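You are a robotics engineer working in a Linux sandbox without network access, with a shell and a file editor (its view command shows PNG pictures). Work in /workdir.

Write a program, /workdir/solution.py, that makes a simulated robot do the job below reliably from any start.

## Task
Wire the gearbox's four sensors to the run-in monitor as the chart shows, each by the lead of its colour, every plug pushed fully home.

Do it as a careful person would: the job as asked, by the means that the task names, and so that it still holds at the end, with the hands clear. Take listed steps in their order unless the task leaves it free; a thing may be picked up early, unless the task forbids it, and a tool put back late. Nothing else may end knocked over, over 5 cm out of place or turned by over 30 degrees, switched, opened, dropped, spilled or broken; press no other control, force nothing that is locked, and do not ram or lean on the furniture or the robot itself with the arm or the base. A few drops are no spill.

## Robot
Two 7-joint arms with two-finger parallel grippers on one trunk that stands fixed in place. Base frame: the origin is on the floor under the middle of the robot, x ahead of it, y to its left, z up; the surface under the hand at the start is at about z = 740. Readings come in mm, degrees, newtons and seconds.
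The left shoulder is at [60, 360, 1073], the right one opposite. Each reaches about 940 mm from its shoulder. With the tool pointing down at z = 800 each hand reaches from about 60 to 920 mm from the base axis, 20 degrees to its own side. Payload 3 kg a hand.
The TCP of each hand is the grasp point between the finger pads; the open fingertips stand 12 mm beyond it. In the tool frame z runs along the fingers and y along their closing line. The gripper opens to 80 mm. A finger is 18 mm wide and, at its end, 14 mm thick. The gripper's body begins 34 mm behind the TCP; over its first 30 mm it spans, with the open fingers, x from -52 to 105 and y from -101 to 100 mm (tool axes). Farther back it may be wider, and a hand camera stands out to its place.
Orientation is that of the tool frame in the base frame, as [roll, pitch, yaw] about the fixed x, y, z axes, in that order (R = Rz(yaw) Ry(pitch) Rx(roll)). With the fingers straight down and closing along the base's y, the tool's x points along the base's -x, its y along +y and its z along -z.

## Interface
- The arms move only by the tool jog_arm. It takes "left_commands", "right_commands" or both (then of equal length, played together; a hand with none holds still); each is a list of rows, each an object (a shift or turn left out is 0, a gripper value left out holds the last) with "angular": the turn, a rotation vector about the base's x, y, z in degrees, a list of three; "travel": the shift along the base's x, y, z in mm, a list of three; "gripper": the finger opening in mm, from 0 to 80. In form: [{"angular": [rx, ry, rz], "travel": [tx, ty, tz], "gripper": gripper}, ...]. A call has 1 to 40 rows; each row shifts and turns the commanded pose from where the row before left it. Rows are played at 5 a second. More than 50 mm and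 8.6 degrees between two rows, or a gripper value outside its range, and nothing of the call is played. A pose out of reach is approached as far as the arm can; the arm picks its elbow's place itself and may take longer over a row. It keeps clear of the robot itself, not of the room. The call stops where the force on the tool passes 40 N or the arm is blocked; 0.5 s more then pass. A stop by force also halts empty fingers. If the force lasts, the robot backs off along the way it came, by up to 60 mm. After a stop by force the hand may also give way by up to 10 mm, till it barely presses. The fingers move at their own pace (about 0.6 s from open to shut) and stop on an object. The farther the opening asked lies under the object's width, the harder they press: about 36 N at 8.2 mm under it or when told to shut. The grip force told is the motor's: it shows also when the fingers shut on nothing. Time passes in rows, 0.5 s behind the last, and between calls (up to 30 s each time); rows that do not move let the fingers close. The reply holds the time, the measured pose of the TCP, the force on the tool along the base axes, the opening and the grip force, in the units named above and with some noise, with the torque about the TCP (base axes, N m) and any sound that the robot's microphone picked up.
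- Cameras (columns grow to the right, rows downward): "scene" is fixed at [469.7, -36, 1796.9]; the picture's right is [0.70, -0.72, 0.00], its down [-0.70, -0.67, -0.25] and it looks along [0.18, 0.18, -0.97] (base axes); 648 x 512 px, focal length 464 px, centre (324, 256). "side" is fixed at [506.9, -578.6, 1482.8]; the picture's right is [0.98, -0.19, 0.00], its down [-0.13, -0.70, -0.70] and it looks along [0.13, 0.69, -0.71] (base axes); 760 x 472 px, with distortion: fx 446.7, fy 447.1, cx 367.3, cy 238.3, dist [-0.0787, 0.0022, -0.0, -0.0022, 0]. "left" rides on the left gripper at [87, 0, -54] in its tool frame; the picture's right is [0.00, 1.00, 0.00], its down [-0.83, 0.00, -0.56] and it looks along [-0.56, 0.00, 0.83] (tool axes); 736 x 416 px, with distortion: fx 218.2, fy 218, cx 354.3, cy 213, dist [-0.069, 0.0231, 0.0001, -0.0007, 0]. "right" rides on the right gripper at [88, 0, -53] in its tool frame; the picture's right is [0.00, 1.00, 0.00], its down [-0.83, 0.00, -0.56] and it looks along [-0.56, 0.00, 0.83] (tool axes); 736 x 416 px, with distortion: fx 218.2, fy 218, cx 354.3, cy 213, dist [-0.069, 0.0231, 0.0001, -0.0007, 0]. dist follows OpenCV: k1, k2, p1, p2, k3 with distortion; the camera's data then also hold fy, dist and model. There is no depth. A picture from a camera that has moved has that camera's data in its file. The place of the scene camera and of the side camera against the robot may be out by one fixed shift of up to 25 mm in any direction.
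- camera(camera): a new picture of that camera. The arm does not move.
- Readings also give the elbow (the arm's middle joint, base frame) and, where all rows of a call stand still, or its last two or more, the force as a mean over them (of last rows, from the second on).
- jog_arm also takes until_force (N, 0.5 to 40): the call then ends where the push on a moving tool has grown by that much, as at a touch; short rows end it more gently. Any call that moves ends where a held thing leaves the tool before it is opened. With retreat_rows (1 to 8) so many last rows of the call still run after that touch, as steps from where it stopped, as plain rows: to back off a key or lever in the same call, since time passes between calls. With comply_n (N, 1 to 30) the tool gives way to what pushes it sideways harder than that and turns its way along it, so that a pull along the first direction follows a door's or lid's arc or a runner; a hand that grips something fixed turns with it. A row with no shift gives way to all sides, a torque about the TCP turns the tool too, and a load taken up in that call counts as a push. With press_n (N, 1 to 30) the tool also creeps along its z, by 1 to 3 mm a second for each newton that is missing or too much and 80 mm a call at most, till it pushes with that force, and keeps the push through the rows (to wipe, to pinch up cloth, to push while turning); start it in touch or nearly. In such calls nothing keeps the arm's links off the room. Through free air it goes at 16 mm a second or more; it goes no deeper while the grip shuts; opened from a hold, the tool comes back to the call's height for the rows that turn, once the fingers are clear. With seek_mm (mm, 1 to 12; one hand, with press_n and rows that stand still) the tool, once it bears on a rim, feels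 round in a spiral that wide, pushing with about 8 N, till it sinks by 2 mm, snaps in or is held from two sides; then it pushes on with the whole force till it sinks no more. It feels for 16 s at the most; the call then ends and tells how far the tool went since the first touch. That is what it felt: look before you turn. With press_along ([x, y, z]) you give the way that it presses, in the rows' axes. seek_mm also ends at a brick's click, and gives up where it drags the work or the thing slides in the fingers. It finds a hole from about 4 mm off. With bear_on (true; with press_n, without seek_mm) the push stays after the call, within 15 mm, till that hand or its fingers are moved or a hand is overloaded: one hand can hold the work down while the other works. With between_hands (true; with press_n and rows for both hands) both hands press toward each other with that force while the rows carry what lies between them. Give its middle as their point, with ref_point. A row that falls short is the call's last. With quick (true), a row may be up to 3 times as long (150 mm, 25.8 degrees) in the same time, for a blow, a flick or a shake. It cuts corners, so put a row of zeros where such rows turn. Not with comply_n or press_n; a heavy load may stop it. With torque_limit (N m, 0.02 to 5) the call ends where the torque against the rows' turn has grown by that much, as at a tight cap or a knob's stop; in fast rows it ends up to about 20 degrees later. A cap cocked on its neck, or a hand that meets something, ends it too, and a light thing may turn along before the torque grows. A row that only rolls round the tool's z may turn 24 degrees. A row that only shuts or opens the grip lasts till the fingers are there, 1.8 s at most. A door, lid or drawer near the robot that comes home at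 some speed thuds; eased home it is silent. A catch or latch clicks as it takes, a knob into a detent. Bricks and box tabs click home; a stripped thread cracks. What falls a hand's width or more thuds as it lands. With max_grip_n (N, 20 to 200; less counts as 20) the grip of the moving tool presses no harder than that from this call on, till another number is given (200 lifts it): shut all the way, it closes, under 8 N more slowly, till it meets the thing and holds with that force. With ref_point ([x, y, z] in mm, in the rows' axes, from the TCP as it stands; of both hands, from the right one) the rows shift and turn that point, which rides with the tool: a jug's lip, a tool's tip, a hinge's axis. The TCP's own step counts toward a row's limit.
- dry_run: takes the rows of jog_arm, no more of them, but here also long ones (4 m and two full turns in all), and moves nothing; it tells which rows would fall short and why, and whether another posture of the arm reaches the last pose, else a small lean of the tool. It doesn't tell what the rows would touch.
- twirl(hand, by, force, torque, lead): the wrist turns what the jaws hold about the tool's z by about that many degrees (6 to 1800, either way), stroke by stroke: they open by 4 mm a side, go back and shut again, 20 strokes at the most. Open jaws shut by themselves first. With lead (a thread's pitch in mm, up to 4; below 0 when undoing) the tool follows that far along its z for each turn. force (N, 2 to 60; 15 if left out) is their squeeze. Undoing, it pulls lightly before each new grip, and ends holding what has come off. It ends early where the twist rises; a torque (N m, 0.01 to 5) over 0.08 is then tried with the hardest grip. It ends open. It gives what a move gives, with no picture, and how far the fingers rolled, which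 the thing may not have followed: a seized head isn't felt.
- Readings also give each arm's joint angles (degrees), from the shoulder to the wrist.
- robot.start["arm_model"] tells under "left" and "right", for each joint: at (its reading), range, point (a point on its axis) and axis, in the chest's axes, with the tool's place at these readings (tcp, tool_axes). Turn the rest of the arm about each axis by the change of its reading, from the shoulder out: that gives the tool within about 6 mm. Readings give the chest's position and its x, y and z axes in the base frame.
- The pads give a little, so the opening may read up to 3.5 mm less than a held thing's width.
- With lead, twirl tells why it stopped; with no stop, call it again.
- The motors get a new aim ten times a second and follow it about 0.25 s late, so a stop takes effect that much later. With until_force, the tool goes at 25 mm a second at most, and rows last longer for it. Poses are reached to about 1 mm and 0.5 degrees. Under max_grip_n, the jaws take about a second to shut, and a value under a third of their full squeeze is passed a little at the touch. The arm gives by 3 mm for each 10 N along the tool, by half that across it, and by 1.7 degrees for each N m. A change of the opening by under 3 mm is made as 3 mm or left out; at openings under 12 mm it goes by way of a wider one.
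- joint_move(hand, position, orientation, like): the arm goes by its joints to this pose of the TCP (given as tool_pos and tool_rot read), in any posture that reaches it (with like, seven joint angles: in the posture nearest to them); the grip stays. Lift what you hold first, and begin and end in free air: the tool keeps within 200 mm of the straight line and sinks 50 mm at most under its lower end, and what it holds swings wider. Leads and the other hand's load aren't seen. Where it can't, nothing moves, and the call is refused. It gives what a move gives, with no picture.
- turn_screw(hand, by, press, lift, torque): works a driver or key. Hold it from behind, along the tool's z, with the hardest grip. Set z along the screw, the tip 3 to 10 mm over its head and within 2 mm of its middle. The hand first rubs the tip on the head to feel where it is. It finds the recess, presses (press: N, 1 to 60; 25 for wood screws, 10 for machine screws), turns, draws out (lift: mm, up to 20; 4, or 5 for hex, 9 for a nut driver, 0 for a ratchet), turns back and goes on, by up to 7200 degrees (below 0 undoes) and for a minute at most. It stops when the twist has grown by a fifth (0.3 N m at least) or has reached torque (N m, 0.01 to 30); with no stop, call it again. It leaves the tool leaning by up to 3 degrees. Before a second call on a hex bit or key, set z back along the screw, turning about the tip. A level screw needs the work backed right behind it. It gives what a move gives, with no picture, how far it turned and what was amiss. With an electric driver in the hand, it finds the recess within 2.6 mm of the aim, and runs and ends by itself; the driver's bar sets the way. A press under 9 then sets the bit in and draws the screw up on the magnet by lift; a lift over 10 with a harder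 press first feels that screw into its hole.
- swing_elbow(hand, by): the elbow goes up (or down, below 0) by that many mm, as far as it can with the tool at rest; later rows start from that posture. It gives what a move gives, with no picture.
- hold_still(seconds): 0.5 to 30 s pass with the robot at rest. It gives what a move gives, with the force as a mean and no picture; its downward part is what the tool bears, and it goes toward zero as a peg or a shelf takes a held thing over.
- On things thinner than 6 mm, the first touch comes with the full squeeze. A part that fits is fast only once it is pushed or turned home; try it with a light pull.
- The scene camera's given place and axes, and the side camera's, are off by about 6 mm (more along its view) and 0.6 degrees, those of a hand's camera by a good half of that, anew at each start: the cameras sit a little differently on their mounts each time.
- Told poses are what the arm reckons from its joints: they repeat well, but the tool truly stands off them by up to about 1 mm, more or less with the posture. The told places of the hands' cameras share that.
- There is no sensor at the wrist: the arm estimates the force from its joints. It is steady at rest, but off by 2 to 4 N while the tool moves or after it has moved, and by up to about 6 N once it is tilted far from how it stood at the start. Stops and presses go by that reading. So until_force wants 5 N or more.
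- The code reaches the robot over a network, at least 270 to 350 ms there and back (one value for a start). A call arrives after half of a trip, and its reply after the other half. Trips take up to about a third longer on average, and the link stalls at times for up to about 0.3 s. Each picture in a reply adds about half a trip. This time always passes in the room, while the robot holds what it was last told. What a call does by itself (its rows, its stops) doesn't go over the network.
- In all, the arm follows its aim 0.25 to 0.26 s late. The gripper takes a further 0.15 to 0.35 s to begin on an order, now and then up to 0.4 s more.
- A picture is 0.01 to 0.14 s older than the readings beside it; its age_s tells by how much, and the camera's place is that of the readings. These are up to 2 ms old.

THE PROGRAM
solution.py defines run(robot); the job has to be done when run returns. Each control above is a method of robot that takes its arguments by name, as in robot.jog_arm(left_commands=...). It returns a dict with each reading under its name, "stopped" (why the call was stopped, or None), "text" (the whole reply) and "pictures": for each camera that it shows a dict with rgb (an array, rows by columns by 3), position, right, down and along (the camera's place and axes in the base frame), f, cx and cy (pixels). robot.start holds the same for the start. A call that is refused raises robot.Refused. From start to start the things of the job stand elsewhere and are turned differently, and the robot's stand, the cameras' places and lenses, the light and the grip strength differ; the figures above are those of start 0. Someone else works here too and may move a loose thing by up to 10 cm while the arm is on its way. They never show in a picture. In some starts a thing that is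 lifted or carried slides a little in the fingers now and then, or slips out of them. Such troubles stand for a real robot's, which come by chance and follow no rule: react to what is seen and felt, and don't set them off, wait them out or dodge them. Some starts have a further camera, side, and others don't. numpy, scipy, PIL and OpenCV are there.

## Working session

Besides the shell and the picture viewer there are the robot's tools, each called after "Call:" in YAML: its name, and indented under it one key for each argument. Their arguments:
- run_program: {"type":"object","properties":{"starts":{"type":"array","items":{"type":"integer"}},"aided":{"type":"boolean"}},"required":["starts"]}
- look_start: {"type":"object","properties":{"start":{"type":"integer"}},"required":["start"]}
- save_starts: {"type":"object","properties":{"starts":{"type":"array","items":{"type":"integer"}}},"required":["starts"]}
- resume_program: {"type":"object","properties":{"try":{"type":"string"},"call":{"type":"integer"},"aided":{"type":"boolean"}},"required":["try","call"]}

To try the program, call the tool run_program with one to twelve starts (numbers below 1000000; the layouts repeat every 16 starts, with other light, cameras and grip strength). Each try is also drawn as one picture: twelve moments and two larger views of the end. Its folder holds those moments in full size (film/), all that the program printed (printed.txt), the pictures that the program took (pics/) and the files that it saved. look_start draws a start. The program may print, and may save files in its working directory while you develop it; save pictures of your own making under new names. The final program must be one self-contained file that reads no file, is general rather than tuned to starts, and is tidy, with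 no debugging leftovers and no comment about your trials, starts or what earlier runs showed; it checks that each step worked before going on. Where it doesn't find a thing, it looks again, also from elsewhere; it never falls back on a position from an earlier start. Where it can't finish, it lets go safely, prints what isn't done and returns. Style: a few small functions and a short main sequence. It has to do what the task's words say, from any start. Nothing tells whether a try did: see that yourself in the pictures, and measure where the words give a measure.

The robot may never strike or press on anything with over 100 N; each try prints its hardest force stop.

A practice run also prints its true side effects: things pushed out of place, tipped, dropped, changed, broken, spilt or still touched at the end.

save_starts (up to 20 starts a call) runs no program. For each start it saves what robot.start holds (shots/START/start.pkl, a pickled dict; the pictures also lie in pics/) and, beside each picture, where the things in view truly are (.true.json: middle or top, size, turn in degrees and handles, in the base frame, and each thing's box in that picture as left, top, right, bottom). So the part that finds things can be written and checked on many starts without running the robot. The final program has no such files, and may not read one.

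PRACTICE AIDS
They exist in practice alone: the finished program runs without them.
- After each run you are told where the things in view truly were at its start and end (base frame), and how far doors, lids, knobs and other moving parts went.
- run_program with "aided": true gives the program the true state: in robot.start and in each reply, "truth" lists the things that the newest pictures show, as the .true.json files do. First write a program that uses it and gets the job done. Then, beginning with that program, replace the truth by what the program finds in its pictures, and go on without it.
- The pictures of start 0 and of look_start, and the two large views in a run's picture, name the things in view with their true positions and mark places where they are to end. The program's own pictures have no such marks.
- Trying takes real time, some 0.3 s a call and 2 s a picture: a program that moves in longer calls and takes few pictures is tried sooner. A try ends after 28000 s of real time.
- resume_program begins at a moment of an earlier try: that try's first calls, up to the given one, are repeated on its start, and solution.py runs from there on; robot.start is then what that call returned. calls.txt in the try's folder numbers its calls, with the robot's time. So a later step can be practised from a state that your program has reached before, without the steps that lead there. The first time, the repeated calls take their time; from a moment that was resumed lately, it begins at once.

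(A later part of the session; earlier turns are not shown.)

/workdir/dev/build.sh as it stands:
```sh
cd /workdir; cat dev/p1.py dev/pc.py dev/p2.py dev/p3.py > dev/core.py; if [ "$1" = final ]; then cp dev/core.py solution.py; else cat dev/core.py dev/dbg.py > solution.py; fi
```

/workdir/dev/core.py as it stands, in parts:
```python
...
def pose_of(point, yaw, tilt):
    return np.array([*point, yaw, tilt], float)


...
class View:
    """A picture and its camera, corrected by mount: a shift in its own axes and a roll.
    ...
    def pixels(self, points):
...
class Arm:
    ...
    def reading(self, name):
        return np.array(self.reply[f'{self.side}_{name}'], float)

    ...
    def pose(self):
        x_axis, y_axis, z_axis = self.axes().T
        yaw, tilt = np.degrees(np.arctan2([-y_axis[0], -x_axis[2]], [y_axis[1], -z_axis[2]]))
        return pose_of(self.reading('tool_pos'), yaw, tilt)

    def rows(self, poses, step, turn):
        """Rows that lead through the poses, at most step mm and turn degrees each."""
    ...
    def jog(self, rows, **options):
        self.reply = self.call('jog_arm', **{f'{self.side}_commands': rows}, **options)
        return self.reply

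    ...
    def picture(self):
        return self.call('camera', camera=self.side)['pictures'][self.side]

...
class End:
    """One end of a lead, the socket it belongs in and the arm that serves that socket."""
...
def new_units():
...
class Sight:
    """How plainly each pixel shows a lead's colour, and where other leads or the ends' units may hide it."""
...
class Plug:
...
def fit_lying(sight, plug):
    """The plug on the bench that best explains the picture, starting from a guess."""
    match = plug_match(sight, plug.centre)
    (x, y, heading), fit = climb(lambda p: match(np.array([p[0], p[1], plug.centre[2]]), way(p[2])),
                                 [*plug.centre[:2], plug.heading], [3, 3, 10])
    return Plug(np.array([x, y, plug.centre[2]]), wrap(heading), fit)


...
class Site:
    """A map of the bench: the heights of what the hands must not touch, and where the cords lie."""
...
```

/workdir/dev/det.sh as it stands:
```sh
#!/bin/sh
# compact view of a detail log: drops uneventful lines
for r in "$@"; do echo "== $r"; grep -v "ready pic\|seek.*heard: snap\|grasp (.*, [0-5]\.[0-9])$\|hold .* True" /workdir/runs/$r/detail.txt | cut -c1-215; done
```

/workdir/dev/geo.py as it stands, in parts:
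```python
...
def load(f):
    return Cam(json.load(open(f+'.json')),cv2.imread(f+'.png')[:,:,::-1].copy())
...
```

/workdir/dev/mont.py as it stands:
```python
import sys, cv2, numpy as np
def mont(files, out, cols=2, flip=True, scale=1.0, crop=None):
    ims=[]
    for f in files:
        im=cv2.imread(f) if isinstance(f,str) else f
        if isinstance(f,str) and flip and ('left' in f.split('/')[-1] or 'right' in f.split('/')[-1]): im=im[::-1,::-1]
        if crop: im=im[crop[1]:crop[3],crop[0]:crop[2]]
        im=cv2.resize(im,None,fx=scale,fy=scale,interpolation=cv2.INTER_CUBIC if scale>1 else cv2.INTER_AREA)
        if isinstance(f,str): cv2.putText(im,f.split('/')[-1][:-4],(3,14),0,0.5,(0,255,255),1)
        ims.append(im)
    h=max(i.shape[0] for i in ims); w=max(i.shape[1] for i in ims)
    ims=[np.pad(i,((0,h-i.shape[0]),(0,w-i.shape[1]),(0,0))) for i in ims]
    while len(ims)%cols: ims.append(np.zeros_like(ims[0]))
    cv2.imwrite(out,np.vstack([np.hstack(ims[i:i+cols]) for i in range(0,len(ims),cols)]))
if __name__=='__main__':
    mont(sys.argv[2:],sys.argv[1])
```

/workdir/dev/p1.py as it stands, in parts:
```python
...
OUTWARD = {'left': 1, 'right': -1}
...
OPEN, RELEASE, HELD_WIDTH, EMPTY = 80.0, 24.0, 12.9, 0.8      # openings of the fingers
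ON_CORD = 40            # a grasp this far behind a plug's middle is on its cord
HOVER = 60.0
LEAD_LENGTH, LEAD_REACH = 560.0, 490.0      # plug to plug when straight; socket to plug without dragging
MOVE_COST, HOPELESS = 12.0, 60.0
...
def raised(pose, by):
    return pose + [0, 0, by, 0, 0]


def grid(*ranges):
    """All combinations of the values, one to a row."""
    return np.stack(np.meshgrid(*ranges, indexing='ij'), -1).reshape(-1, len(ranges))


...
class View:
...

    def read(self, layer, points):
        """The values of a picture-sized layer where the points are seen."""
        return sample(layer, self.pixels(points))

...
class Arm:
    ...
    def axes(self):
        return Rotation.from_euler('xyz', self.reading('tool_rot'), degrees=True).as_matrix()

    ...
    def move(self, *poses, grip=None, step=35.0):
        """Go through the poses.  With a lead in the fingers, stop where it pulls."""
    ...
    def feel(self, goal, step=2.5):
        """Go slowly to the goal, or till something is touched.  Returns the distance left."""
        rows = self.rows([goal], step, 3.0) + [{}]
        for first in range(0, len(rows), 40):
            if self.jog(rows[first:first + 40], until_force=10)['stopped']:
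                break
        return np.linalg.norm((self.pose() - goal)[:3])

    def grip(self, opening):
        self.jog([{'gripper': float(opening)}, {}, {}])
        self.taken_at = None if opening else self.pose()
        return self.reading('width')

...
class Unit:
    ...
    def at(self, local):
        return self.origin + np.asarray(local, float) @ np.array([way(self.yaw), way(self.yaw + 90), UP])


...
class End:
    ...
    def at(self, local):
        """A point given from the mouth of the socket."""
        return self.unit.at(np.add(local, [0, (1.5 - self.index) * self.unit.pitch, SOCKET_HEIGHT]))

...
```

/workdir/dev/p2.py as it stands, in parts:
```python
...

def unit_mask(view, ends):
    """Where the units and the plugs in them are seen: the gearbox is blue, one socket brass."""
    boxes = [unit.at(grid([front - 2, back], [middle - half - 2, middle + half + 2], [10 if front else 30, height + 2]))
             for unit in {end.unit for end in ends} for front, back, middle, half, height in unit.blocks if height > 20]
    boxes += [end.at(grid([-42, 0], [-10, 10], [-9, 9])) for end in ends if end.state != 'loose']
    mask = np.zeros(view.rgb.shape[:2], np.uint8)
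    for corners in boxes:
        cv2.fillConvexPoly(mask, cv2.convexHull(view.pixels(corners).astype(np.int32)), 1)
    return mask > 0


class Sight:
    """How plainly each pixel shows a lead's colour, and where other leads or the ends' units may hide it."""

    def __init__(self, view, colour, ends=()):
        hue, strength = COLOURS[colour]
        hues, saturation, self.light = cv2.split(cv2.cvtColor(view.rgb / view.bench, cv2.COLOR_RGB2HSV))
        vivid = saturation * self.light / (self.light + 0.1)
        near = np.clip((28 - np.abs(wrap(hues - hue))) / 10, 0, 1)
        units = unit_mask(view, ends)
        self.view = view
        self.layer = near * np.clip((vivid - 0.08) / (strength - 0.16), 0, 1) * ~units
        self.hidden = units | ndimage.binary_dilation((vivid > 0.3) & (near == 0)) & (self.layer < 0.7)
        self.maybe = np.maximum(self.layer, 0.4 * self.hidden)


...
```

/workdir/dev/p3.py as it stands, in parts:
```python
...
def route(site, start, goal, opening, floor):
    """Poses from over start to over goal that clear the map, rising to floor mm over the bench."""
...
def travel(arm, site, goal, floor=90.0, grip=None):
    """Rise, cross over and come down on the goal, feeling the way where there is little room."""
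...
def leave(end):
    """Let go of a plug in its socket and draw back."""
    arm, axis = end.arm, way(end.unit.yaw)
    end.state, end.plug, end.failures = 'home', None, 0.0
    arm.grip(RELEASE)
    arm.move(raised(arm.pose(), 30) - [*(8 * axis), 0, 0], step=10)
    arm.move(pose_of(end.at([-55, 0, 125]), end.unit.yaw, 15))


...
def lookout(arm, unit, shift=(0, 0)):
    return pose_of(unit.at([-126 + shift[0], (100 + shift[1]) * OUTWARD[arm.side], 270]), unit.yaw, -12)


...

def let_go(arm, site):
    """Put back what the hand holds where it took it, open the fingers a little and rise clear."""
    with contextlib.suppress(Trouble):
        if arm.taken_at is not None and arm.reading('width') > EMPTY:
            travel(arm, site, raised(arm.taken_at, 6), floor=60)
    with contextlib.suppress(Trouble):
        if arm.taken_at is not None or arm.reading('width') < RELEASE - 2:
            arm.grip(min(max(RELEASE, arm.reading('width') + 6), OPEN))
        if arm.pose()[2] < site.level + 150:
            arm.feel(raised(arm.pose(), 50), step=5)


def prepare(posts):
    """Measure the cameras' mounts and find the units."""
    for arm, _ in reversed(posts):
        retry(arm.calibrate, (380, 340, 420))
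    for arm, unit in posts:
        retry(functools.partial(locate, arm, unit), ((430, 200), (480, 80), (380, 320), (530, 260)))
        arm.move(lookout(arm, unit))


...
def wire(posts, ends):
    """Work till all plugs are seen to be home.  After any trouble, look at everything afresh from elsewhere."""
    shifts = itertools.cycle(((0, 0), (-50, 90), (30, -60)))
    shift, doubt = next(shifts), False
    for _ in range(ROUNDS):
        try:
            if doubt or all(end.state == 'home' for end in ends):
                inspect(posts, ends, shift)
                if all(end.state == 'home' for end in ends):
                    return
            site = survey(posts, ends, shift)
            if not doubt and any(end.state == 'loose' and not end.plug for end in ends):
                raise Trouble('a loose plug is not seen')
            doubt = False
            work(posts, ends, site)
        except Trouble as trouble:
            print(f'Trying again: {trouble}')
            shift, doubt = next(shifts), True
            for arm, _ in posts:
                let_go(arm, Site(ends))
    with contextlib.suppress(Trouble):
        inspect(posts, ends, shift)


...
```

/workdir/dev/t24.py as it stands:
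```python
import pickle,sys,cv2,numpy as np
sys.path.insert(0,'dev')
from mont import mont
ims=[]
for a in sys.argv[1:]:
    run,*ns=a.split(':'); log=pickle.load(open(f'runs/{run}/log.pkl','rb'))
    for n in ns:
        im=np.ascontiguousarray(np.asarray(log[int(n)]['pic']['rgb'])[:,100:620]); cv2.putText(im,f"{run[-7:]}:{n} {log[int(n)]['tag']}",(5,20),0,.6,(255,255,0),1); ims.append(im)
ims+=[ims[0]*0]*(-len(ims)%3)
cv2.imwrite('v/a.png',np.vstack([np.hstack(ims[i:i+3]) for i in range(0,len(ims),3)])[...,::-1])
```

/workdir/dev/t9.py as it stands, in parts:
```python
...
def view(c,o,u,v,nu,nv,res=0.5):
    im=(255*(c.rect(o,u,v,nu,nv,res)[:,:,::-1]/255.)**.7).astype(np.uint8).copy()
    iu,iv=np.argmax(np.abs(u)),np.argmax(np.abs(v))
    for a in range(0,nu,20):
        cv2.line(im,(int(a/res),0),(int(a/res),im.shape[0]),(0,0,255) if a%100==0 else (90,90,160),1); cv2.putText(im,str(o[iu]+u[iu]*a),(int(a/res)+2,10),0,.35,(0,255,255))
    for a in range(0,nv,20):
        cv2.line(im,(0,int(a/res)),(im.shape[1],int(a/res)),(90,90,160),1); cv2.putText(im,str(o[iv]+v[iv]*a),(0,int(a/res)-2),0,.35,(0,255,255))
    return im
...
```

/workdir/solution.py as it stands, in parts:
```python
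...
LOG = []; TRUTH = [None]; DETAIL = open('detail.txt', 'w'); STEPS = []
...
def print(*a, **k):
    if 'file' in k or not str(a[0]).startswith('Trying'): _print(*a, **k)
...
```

View /workdir/runs/030_start85/film.png

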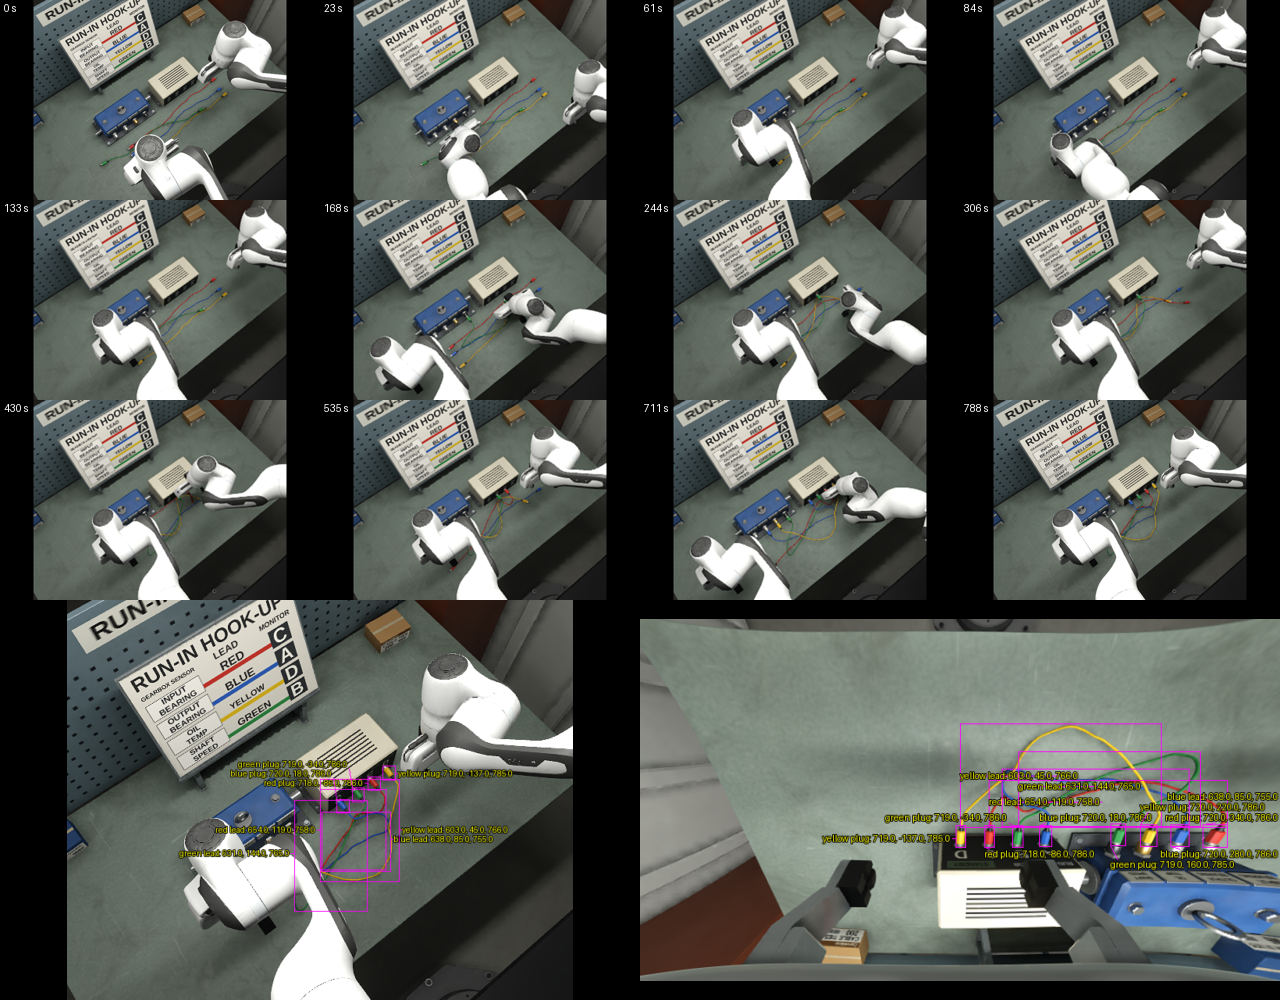

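```bash
cd /workdir; grep -n "seek" runs/030_start85/detail.txt | cut -c1-170; awk '{print}' runs/030_start85/calls.txt | sed -n '168,205p' | cut -c1-250; python dev/t24.py 030_start85:30:32:33:34:36:35
```

```text
6:     jog l 123.0 seek [709.3 160.1 793.9  -0.2   7.8] [-0.9  3.2  2.6] 12.8 ['went [6.4, 0.1, 1.3]', 'heard: snap', 'stopped in row 5: sank']
11:     jog r 180.2 seek [708.3 -34.2 794.2  -0.1  28.1] [-2.2  0.2  0.7] 13.0 ['went [7.6, 0.1, 0.4]', 'heard: snap', 'stopped in row 5: sank']
21:     jog l 296.2 seek [709.5 220.1 795.    0.   18.1] [ 0.1  2.8 -1.4] 12.8 ['went [7.3, 0.0, 0.2]', 'heard: snap', 'stopped in row 5: sank']
26:     jog r 359.3 seek [710.  -85.5 795.7  -0.1  28.4] [-0.5  0.7 -2.9] 13.0 ['went [6.1, -0.1, 0.4]', 'heard: snap', 'stopped in row 5: sank']
50:     jog r 585.5 seek [709.4  18.3 794.8  -0.7  28.5] [-2.1  0.  -0.7] 12.8 ['went [7.6, 0.3, 0.7]', 'heard: snap', 'stopped in row 5: sank']
55:     jog l 641.2 seek [710.4 280.2 794.3   0.3  18.1] [-1.   3.8 -1.5] 12.8 ['went [7.3, -0.4, 1.2]', 'heard: snap', 'stopped in row 5: sank']
60:     jog r 707.8 seek [ 704.  -136.1  794.    -2.7   28. ] [-3.5 -1.   0.4] 12.8 ['went [4.3, 2.1, 0.6]', 'stopped in row 5: sank']
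66:     jog l 768.2 seek [710.  340.3 793.5  -0.2  17.8] [1.5 3.9 0.3] 12.8 ['went [6.4, 0.0, 0.6]', 'heard: snap', 'stopped in row 5: sank']
168 361.1 s jog_arm
169 363.1 s jog_arm
170 364.9 s jog_arm
171 367.3 s jog_arm
172 368.7 s jog_arm
173 369.7 s joint_move
174 371.3 s jog_arm
175 373.9 s jog_arm
176 375.3 s jog_arm
177 376.9 s joint_move
178 377.2 s camera
179 377.6 s camera
180 382.7 s jog_arm
181 383.0 s dry_run
182 385.6 s jog_arm
183 387.4 s jog_arm
184 387.7 s camera
185 389.4 s jog_arm
186 392.2 s jog_arm
187 394.6 s jog_arm
188 396.7 s jog_arm
189 397.4 s dry_run
190 400.0 s jog_arm
191 402.8 s jog_arm
192 405.2 s jog_arm
193 408.0 s jog_arm
194 409.6 s jog_arm
195 412.8 s jog_arm
196 414.4 s jog_arm
197 416.4 s jog_arm
198 417.8 s jog_arm
199 418.1 s camera
200 421.0 s jog_arm
201 422.8 s jog_arm
202 424.2 s jog_arm
203 424.5 s camera
204 427.4 s jog_arm
205 430.4 s jog_arm
```

View /workdir/v/a.png

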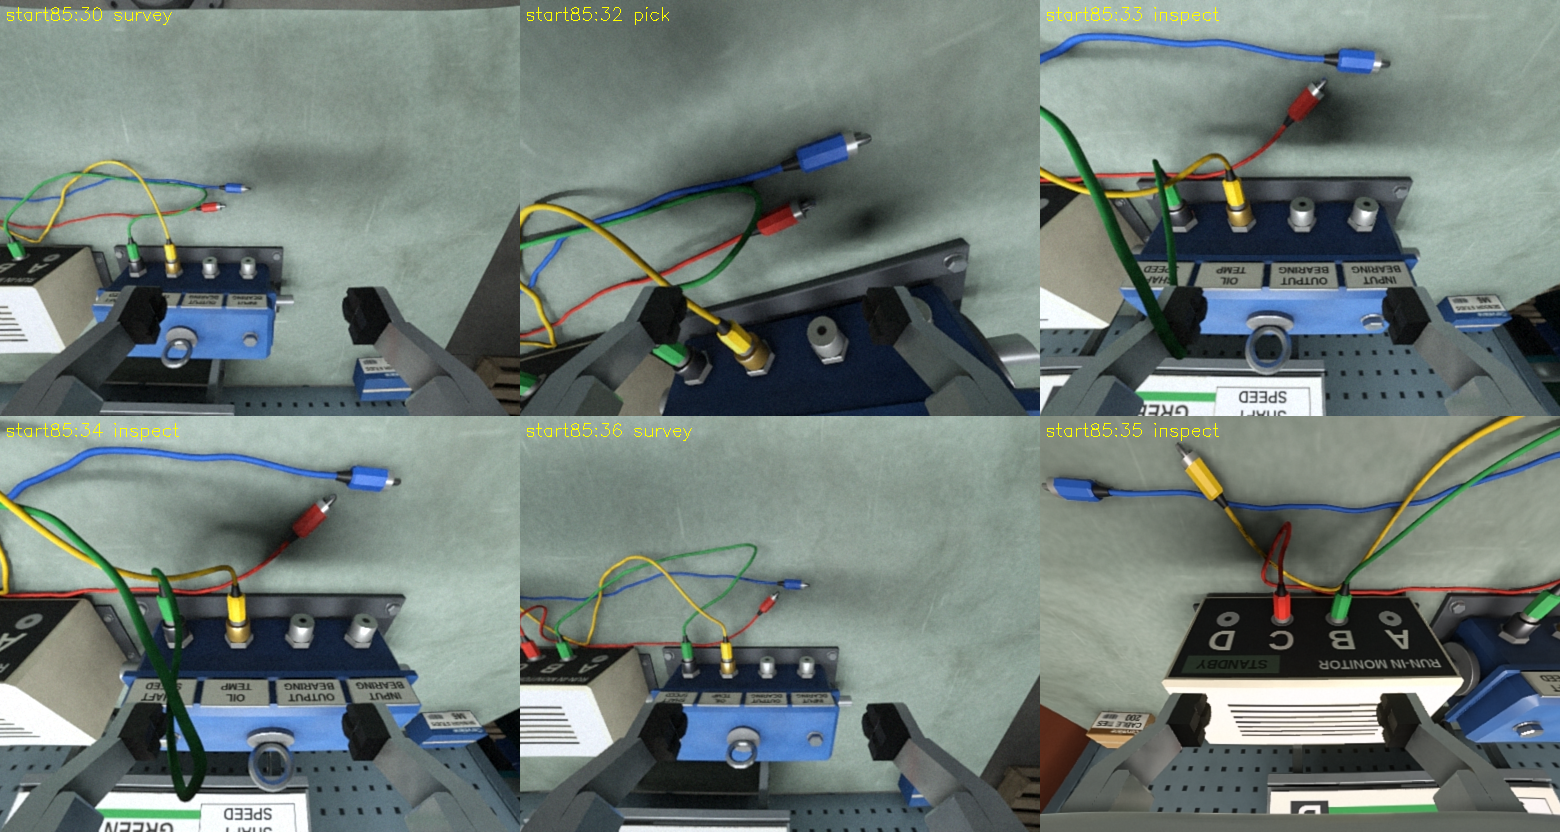

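```bash
cd /workdir; cat dev/core.py > solution.py; cat >> solution.py <<'E'

import pickle
def run(robot):
    arm = Arm(robot, 'left'); LOG = []
    def snap(tag):
        LOG.append(dict(tag=tag, pic=arm.picture())); print(tag, arm.pose().round(1), arm.reading('wrist_force'), arm.reply.get('heard'))
    look = np.array([609, 350, 1010, 0, -12.])
    def go(goal, tag, limit=12):
        r = arm.jog(arm.rows([goal], 20, 7.5)[:38] + [{}, {}], until_force=limit); snap(tag + (' STOP' if r['stopped'] else '')); return not r['stopped']
    snap('start')
    if not go(look, 'look'):
        for turn in (60, -60, 110, -110):
            p = arm.pose(); low = pose_of(p[:3] - [0, 0, 25], p[3], p[4])
            go(low, 'ease'); low[3] = turn; go(low, f'turn{turn}')
            if go(pose_of([low[0], low[1], 1010], turn, low[4]), 'up'): break
    pickle.dump(LOG, open('log.pkl', 'wb'))
E
```

```text
(no output)
```

Call:
resume_program:
  try: "030_start85"
  call: 198

```text
start 85: the program ran to its end; ended at 456 s after 21 calls; force stops 0; side effects: none; picture: runs/031_start85/film.png
truly, at the start (base frame, mm): red lead middle [680.0, 25.0, 743.0]; red plug middle [664.0, 309.0, 747.0], turned 3.0 degrees; red plug middle [694.0, -259.0, 747.0], turned 3.0 degrees; blue lead middle [633.0, 37.0, 743.0]; blue plug middle [629.0, 319.0, 747.0], turned -1.0 degrees; blue plug middle [632.0, -246.0, 747.0], turned 0.0 degrees; yellow lead middle [584.0, 35.0, 743.0]; yellow plug middle [577.0, 320.0, 747.0], turned 2.0 degrees; yellow plug middle [591.0, -250.0, 747.0], turned 2.0 degrees; green lead middle [647.0, 182.0, 744.0]; green plug middle [680.0, 460.0, 747.0], turned -9.0 degrees; green plug middle [602.0, -95.0, 747.0], turned -7.0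 degrees
truly, at the end (base frame, mm): red lead middle [712.0, 43.0, 749.0]; red plug middle [658.0, 281.0, 747.0], turned 48.0 degrees; red plug middle [718.0, -86.0, 787.0], turned 81.0 degrees; blue lead middle [632.0, 37.0, 743.0]; blue plug middle [629.0, 319.0, 747.0], turned -3.0 degrees; blue plug middle [632.0, -246.0, 747.0], turned -3.0 degrees; yellow lead middle [656.0, 47.0, 765.0]; yellow plug middle [720.0, 220.0, 786.0], turned -90.0 degrees; yellow plug middle [625.0, -141.0, 747.0], turned 124.0 degrees; green lead middle [637.0, 150.0, 772.0]; green plug middle [719.0, 160.0, 786.0], turned -93.0 degrees; green plug middle [720.0, -34.0, 786.0], turned -91.0 degrees
start [ 6.892e+02  2.731e+02  9.051e+02 -5.000e-01  1.030e+01] [ 1.5  3.4 -3.1] None
look STOP [ 6.646e+02  2.918e+02  9.292e+02 -6.000e-01  3.500e+00] [ 3.4  0.1 -4.2] None
ease [ 6.645e+02  2.927e+02  9.063e+02 -4.000e-01  3.500e+00] [1.4 2.5 2.2] None
turn60 [663.7 289.8 901.9  59.7   3.3] [-1.3 -0.6 -6.7] None
up STOP [660.2 284.8 910.9  58.3   2.9] [ 0.8 -0.9 -8.3] None
ease [661.  286.9 889.   58.7   3. ] [ 3.5  4.2 -0.6] None
turn-60 [662.2 284.  883.9 -59.6   2.6] [ 4.7 -1.2 -3.1] None
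up STOP [661.4 279.8 891.1 -59.5   2.3] [ 3.2 -1.9 -4.4] None
ease [661.2 281.3 869.1 -59.4   2.5] [1.8 2.2 1.7] None
turn110 [661.5 279.1 866.5 109.8   2.1] [2.5 2.  1.2] None
up [ 660.9  280.1 1009.8  109.7    2.5] [1.5 2.4 0.8] None
```

```bash
cd /workdir; python dev/t24.py 031_start85:1:3:4:6:7:8:9:10
```

```text
(no output)
```

View /workdir/v/a.png

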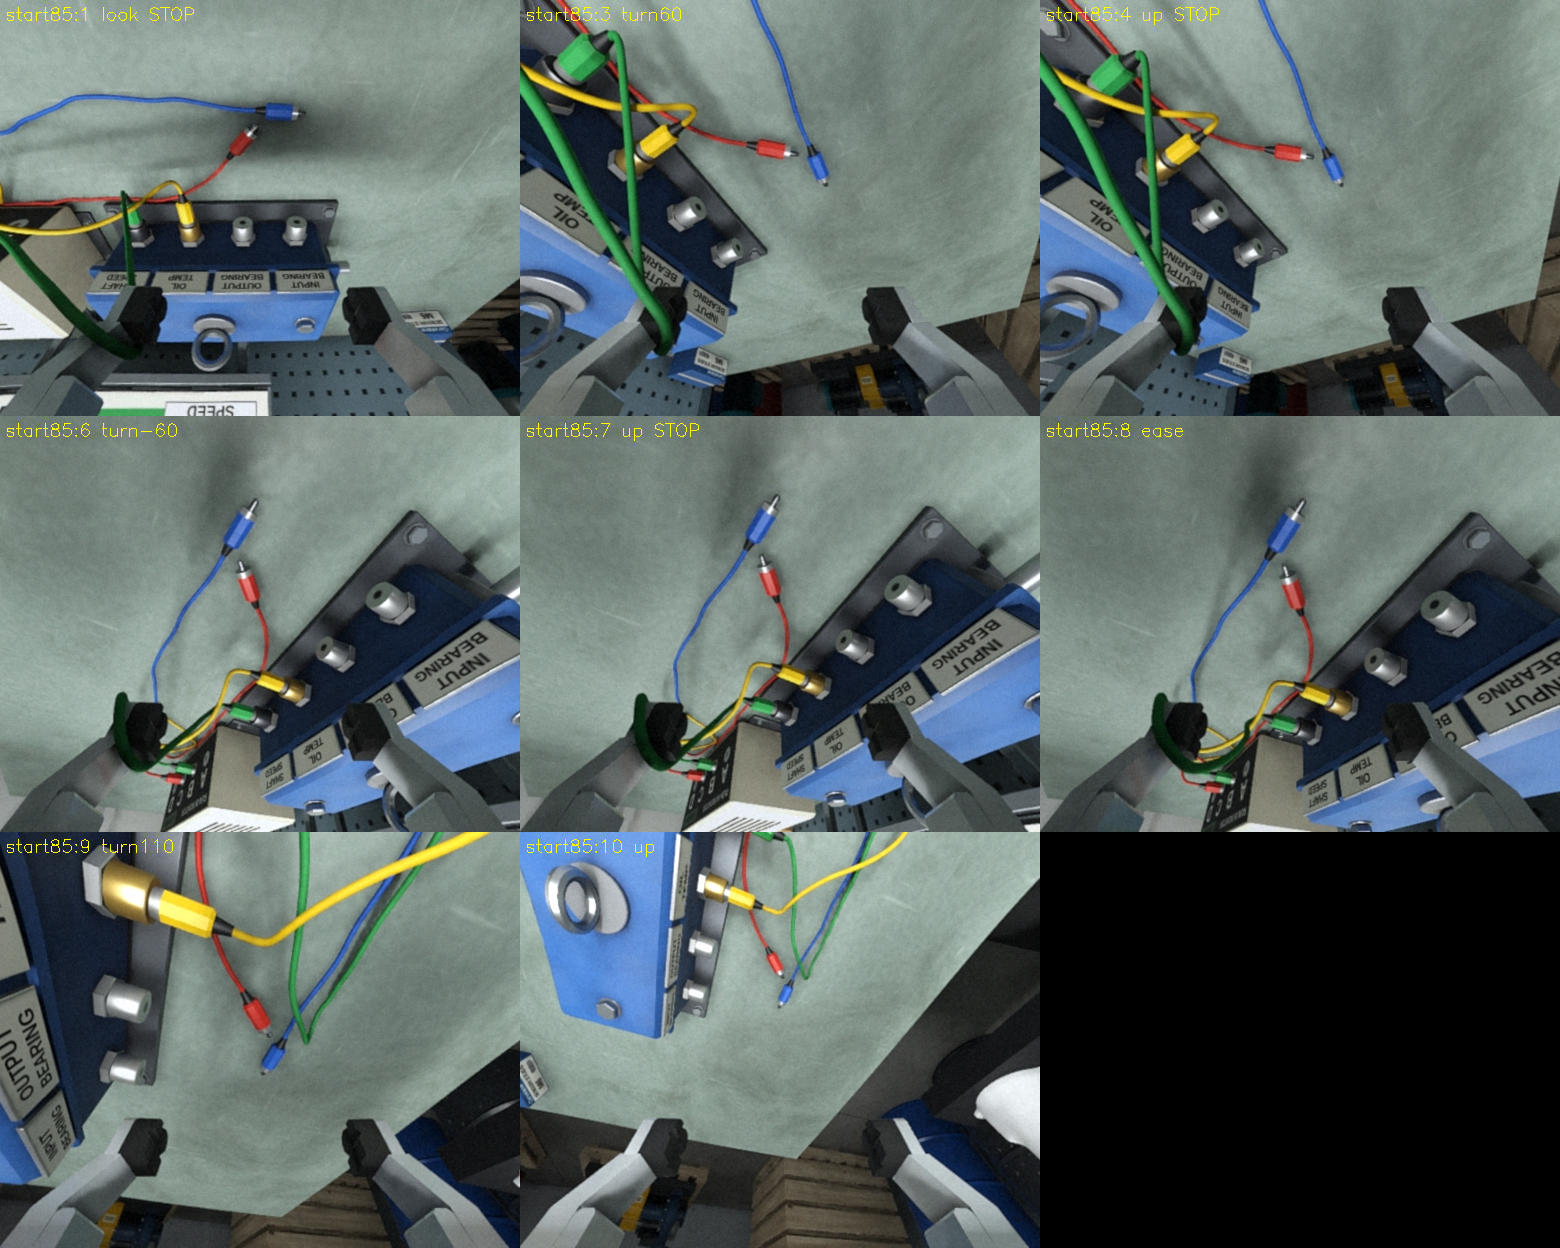

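```bash
cd /workdir; python - <<'E'
p='dev/p3.py'; s=open(p).read()
old=s[s.index('def let_go'):s.index('def prepare')]
new='''def rise_free(arm, site):
    """Lift the hand gently from among the cords.  One that hangs on a finger gets slack and is wound off."""
    for yaw in (110, -110, 110, -110):
        rise = site.level + LOOKOUT - arm.pose()[2]
        if rise < 10 or arm.feel(raised(arm.pose(), rise), step=20) < 10 or not arm.reply['stopped']:
            return
        slack = raised(arm.pose(), -50)
        turned = pose_of(slack[:3], yaw, 0)
        slack[2] = turned[2] = route(site, slack, turned, OPEN, 0)[:, 2].max()
        arm.feel(slack, step=20)
        arm.feel(turned)


def let_go(arm, site):
    """Put back what the hand holds where it took it, open the fingers a little and rise clear."""
    with contextlib.suppress(Trouble):
        if arm.taken_at is not None and arm.reading('width') > EMPTY:
            travel(arm, site, raised(arm.taken_at, 6), floor=60)
    with contextlib.suppress(Trouble):
        if arm.taken_at is not None or arm.reading('width') < RELEASE - 2:
            arm.grip(min(max(RELEASE, arm.reading('width') + 6), OPEN))
        rise_free(arm, site)


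'''
s=s.replace(old,new)
s=s.replace("""            shift, doubt = next(shifts), True
            for arm, _ in posts:
                let_go(arm, Site(ends))
""","""            shift, doubt = next(shifts), True
        for arm, _ in posts:
            let_go(arm, Site(ends))
""")
s=s.replace("""    arm.move(raised(arm.pose(), 30) - [*(8 * axis), 0, 0], step=10)
    arm.move(pose_of(end.at([-55, 0, 125]), end.unit.yaw, 15))
""","""    arm.move(raised(arm.pose(), 30) - [*(8 * axis), 0, 0], step=10)
""")
s=s.replace("* OUTWARD[arm.side], 270])","* OUTWARD[arm.side], LOOKOUT])")
open(p,'w').write(s)
p='dev/p1.py'; s=open(p).read()
s=s.replace("HOVER = 60.0\n","HOVER, LOOKOUT = 60.0, 270.0      # heights for a look at one plug and at the whole bench\n")
open(p,'w').write(s)
E
sh dev/build.sh; sh dev/det.sh 030_start72 030_start75 030_start80 030_start81 030_start82 030_start87 | grep -B4 -A3 "TROUBLE\|force passed" | cut -c1-190
```

```text
t=389.1 pic30 rg[-165,19]91 rm[-144,168]-141 yg[-276,40]84 ym[-183,197]-82 gm[-281,136]-97 bg[-112,182]98
  -> plug yg
t=455.9 pic33 rg[-165,19]92 rm[-144,168]-142 ym[-183,196]-82 gm[-281,136]-97 bg[-112,181]97
  -> plug rm
   TROUBLE the red plug for socket 3 of the monitor is not lying as it was seen
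   inspect pic36 yg:-1.2 gg:-1.0 bm:-1.5
t=501.9 pic38 rg[-165,18]90 rm[-143,167]-141 ym[-183,197]-81 gm[-281,135]-98 bg[-112,180]98
  -> plug gm
t=572.6 pic41 rg[-165,18]91 rm[-142,167]-142 ym[-183,197]-80 bg[-112,180]98
  -> plug rm
   grasp ([-9.0, 0.0, 8.192304845413265, 20.0, 30.0], 11.2)
   TROUBLE the red plug for socket 3 of the monitor is not lying as it was seen
   inspect pic44 yg:-1.2 gg:-1.1 gm:-1.2 bm:-1.3
t=617.7 pic46 rg[-165,20]91 rm[-145,168]-142 ym[-183,196]-82 bg[-112,182]96
  -> plug rm
--
   chart [('red', 0), ('red', 2), ('yellow', 2), ('yellow', 3), ('green', 3), ('green', 1), ('blue', 1), ('blue', 0)] [-51.8  -9.9  51.7 133.    8.2  65.5  -5.9]
t=81.9 pic15 rg[-52,99]83 rm[-59,164]-91 yg[-152,129]91 ym[-131,130]-89 gg[-270,75]89 gm[-280,187]-91 bg[-98,53]83 bm[-197,196]-101
  -> move rg
   grasp ([-9.0, 0.0, 7.65449273936192, -60.0, 20.0], 17.0)
   TROUBLE the left fingers have no proper hold
   inspect pic18 
t=134.8 pic20 rg[-53,95]88 rm[-60,162]-92 yg[-154,126]94 ym[-132,128]-89 gg[-271,74]89 gm[-281,187]-91 bg[-99,52]83 bm[-198,196]-101
  -> move rg
--
   hold [ 3.   0.  -8.5] False 13.2
   laid [-199,98] [757.1  90.1  30.1]
t=189.6 pic23 rg[-202,106]90 rm[-57,121]-87 yg[-154,126]94 ym[-132,127]-89 gg[-271,73]89 gm[-281,186]-90 bg[-128,61]84 bm[-198,195]-102
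  -> plug rm
   TROUBLE the right fingers have no proper hold
   inspect pic26 
t=245.4 pic28 rg[-202,109]91 rm[-54,120]-82 yg[-152,129]92 ym[-130,129]-88 gg[-270,76]89 gm[-280,187]-90 bg[-126,64]83 bm[-197,196]-101
  -> plug rm
--
   laid [-110,177] [756.5 -90.2  19.9]
t=172.4 pic21 rg[-71,59]85 rm[-151,197]-98 yg[-151,-1]81 ym[-234,251]-98 gg[-189,108]84 gm[-256,149]-97 bg[-111,191]90 bm[-106,67]-96
  -> plug gg
     jog l 232.6 seek [657.3 209.3 796.6   0.6  18.9] [-9.1  1.   0.7] 13.0 ['went [4.1, -0.3, 2.9]']
     jog l 235.8 36 [662.2 209.9 794.9   0.4  17.8] [-0.7  2.2  2.8] 13.0 ['heard: snap', 'stopped in row 12: force passed its limit at 42 N (the readings are from after the stop)']
t=253.5 pic24 rg[-72,59]84 rm[-151,197]-98 yg[-151,-1]81 ym[-234,251]-98 gm[-256,149]-89 bg[-111,191]91 bm[-106,67]-96
  -> plug bm
   grasp ([-9.0, 0.0, 8.192304845413265, 70.0, 30.0], 7.8)
   TROUBLE the right fingers have no proper hold
   inspect pic27 gg:-0.9
t=308.1 pic29 rg[-72,59]83 rm[-151,198]-87 yg[-151,-1]80 ym[-234,252]-99 gm[-256,149]-88 bg[-111,192]90 bm[-103,64]-87
  -> plug bm
--
t=251.1 pic24 rg[-109,75]86 rm[-113,169]-114 yg[-159,39]86 ym[-208,218]-94 gg[-176,134]87 gm[-216,125]-95 bg[-233,174]113
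  -> plug gg
t=316.0 pic27 rg[-108,74]86 rm[-113,169]-114 yg[-158,40]89 ym[-208,218]-95 gm[-216,127]-87 bg[-236,183]108
  -> plug rm
   TROUBLE the red plug for socket 3 of the monitor is not lying as it was seen
   inspect pic30 gg:-1.6 bm:-1.6
t=360.8 pic32 rg[-109,73]85 rm[-112,168]-114 yg[-159,39]89 ym[-207,219]-93 gm[-216,127]-89 bg[-236,181]109
  -> plug gm
--
   laid [-161,96] [757.9  89.9  -0.2]
t=129.6 pic18 rg[-159,99]88 rm[-127,160]-87 yg[-89,218]85 ym[-158,32]-93 gg[-240,16]92 gm[-225,246]-88 bg[-82,128]94 bm[-53,135]-86
  -> plug bm
   grasp ([-9.0, 0.0, 8.192304845413265, 70.0, 30.0], 6.3)
   TROUBLE the right fingers have no proper hold
   inspect pic21 
t=182.3 pic23 rg[-161,98]89 rm[-128,158]-88 yg[-89,218]83 ym[-159,31]-97 gg[-240,16]93 gm[-225,245]-89 bg[-82,126]93 bm[-52,132]-69
  -> plug bm
--
  -> plug yg
t=387.7 pic29 rg[-240,96]89 rm[-176,119]-44 ym[-206,183]-93 gg[-292,168]97 gm[-232,20]-43 bg[-190,73]87 bm[-122,185]-81
  -> plug gg
     jog l 454.8 seek [755.  260.4 796.9  -1.7  19.6] [-9.6  1.6 -5.4] 12.9 ['went [3.8, 0.8, 3.0]']
     jog l 458.2 36 [762.5 259.9 794.9  -1.5  18.3] [-3.7  0.6  1.4] 12.9 ['heard: snap', 'stopped in row 14: force passed its limit at 42 N (the readings are from after the stop)']
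t=476.6 pic32 rg[-238,94]103 rm[-176,119]-44 ym[-206,183]-94 gm[-234,21]-43 bg[-190,73]87 bm[-122,185]-81
  -> plug gm
t=541.8 pic35 rg[-238,94]102 rm[-176,119]-44 ym[-205,183]-92 bg[-190,73]87 bm[-122,185]-82
```

```bash
cd /workdir; python dev/t24.py 030_start72:35:43:48 030_start81:29 030_start80:26 030_start82:20
```

```text
(no output)
```

View /workdir/v/a.png

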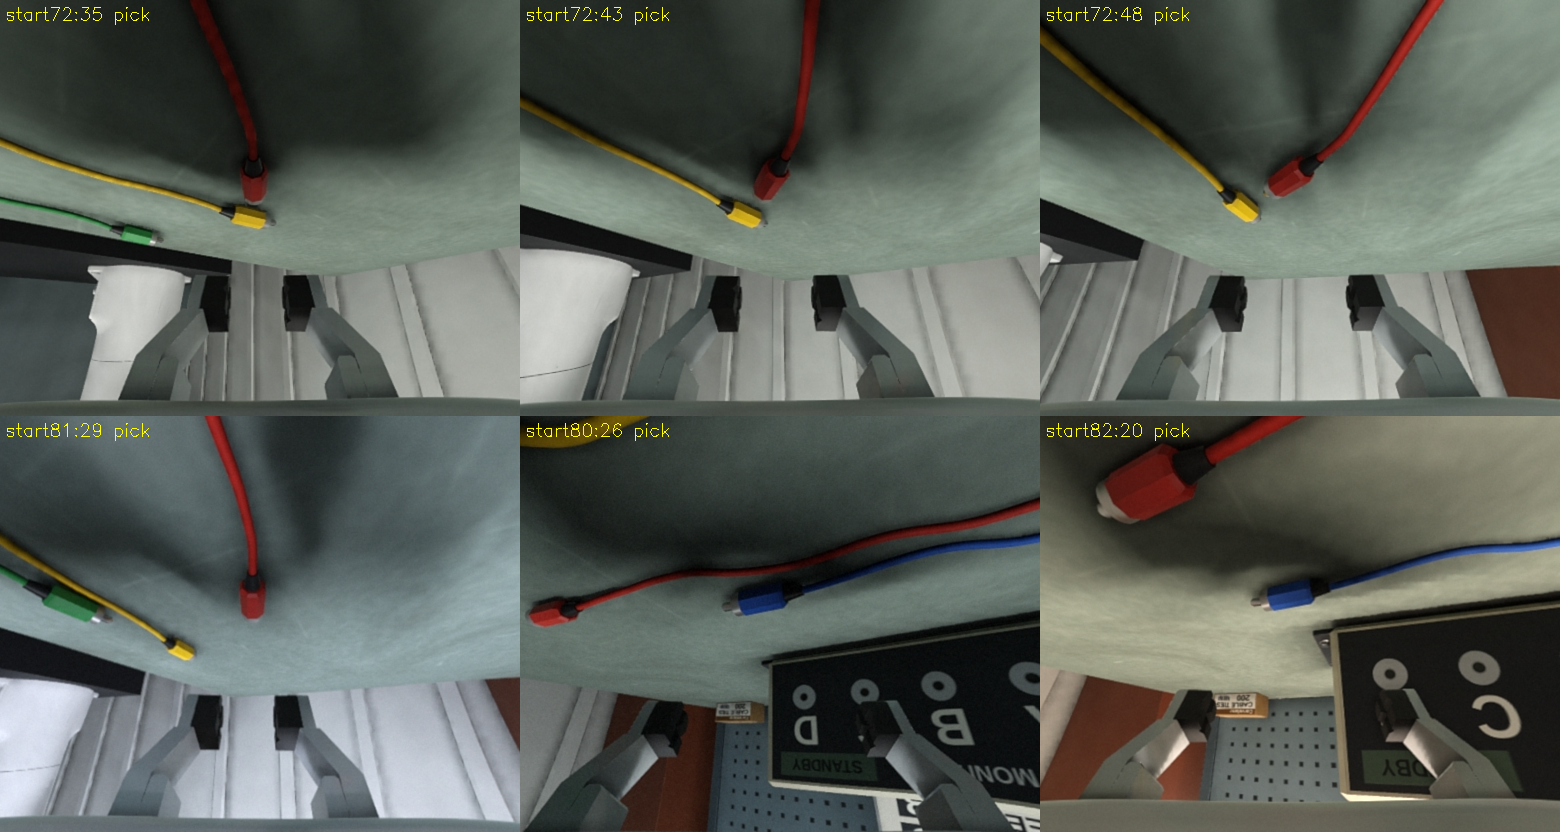

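```bash
cd /workdir; cat > dev/t28.py <<'E'
import sys,pickle,numpy as np,cv2
sys.path.insert(0,'dev')
from core import *
from types import SimpleNamespace as NS
def ends_of(st):
    units=dict(zip(('left','right'),new_units())); ends=[]
    for d in st[2]:
        u=units[d['side']]; u.origin,u.yaw=d['unit']
        ends.append(End(d['colour'],NS(side=d['side']),u,d['index'],d['state'],d['plug'] and Plug(*d['plug'])))
    return ends
ims=[]
for a in sys.argv[1:]:
    run,name,*ns=a.split(':'); log=pickle.load(open(f'runs/{run}/log.pkl','rb')); sts=pickle.load(open(f'runs/{run}/states.pkl','rb'))
    for n in map(int,ns):
        ends=ends_of([s for s in sts if s[0]<n][-1]); e=[e for e in ends if e.colour[0]+e.unit.name[0]==name][0]
        l=log[n]; v=View(l['pic'],l['mount'],l['bench']); s=Sight(v,e.colour,ends); p=fit_lying(s,e.plug)
        print(run,n,round(p.fit,2),(p.centre-e.plug.centre).round(1),round(p.heading),round(e.plug.heading))
        im=np.asarray(l['pic']['rgb']).copy(); im[s.hidden]=im[s.hidden]//2+[0,0,120]
        for pt in (p.centre,e.plug.centre): cv2.circle(im,tuple(v.pixels(pt).astype(int)),2,(255,255,0),-1)
        ims.append(np.hstack([im,(np.dstack([s.layer]*3)*255).astype(np.uint8)]))
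cv2.imwrite('v/a.png',np.vstack(ims)[...,::-1])
E
python dev/t28.py 030_start72:rm:35:43 030_start81:rm:29
```

```text
030_start72 35 0.0 [0. 0. 0.] -142 -142
030_start72 43 0.0 [0. 0. 0.] -142 -142
030_start81 29 0.0 [0. 0. 0.] -114 -114
```

View /workdir/v/a.png

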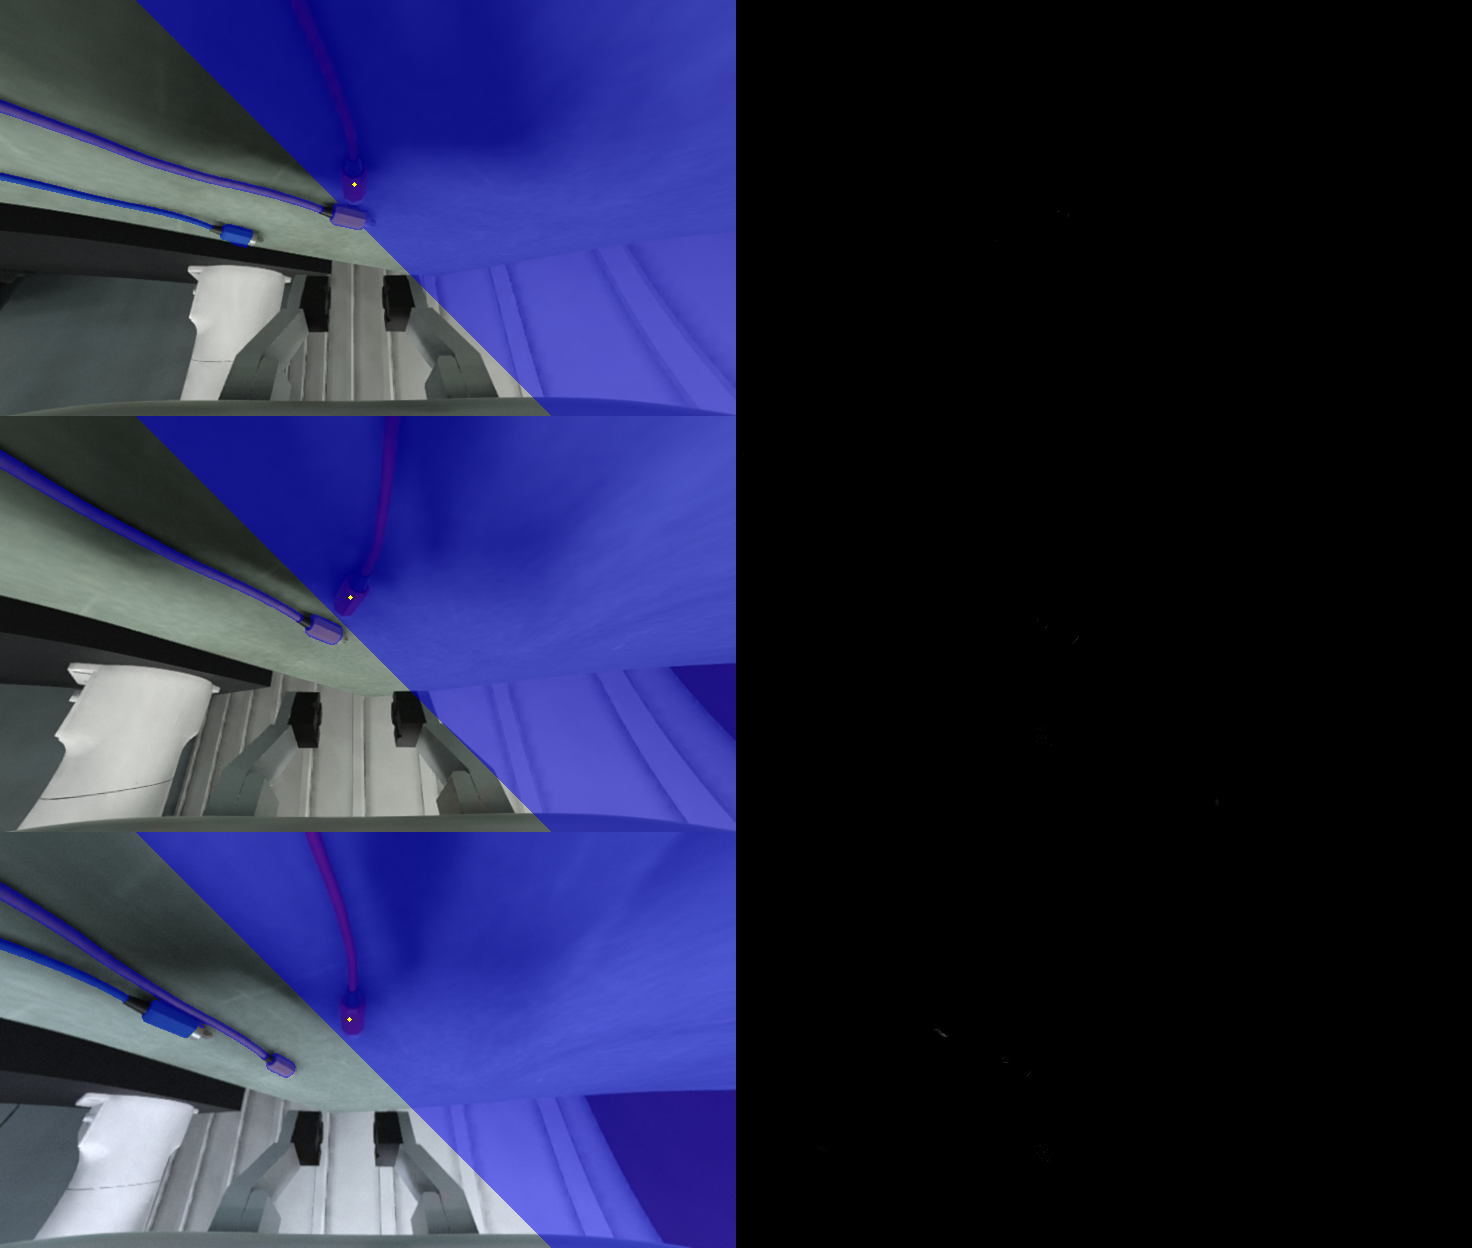

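```bash
cd /workdir; python - <<'E'
p='dev/p2.py'; s=open(p).read()
old=s[s.index('def unit_mask'):s.index('class Sight')]
new='''def unit_mask(view, ends):
    """Where the units and the plugs in them are seen: the gearbox is blue, one socket brass."""
    def box(*spans):
        return grid(*(np.linspace(*span, 12) for span in spans))

    boxes = [unit.at(box([front - 2, back], [middle - half - 2, middle + half + 2], [10 if front else 30, height + 2]))
             for unit in {end.unit for end in ends} for front, back, middle, half, height in unit.blocks if height > 20]
    boxes += [end.at(box([-42, 0], [-10, 10], [-9, 9])) for end in ends if end.state != 'loose']
    mask = np.zeros(view.rgb.shape[:2], np.uint8)
    for points in boxes:
        if (ahead := view.faces(points)).any():
            cv2.fillConvexPoly(mask, cv2.convexHull(view.pixels(points[ahead]).astype(np.int32)), 1)
    return mask > 0


'''
s=s.replace(old,new)
open(p,'w').write(s)
p='dev/p1.py'; s=open(p).read()
s=s.replace('''    def read(self, layer, points):''','''    def faces(self, points):
        """Which points lie before the camera, in or near its picture."""
        x, y, depth = np.moveaxis((points - self.place) @ self.axes.T, -1, 0)
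        return np.hypot(x, y) < 2.3 * depth

    def read(self, layer, points):''')
open(p,'w').write(s)
E
sh dev/build.sh; python dev/t28.py 030_start72:rm:35:43 030_start81:rm:29 030_start80:bm:26
python - <<'E'
import pickle,glob,numpy as np
D=[]
for f in glob.glob('/workdir/shots/*/start.pkl'):
    st=pickle.load(open(f,'rb'))
    for s in ('left','right'):
        p=st['pictures'][s]; D.append([p['f'],*p.get('dist',np.zeros(5)),*np.asarray(p['rgb']).shape[:2]])
D=np.array(D); np.set_printoptions(suppress=True,precision=4); print(D.min(0),D.max(0))
E
```

```text
030_start72 35 0.98 [-0.2  0.8  0. ] -141 -142
030_start72 43 0.98 [-1.9  0.4  0. ] -143 -142
030_start81 29 0.99 [2.  1.3 0. ] -114 -114
030_start80 26 1.0 [-0.3 -0.4  0. ] -95 -96
[218.2     -0.069    0.0231   0.0001  -0.0007   0.     416.     736.    ] [218.2     -0.069    0.0231   0.0001  -0.0007   0.     416.     736.    ]
```

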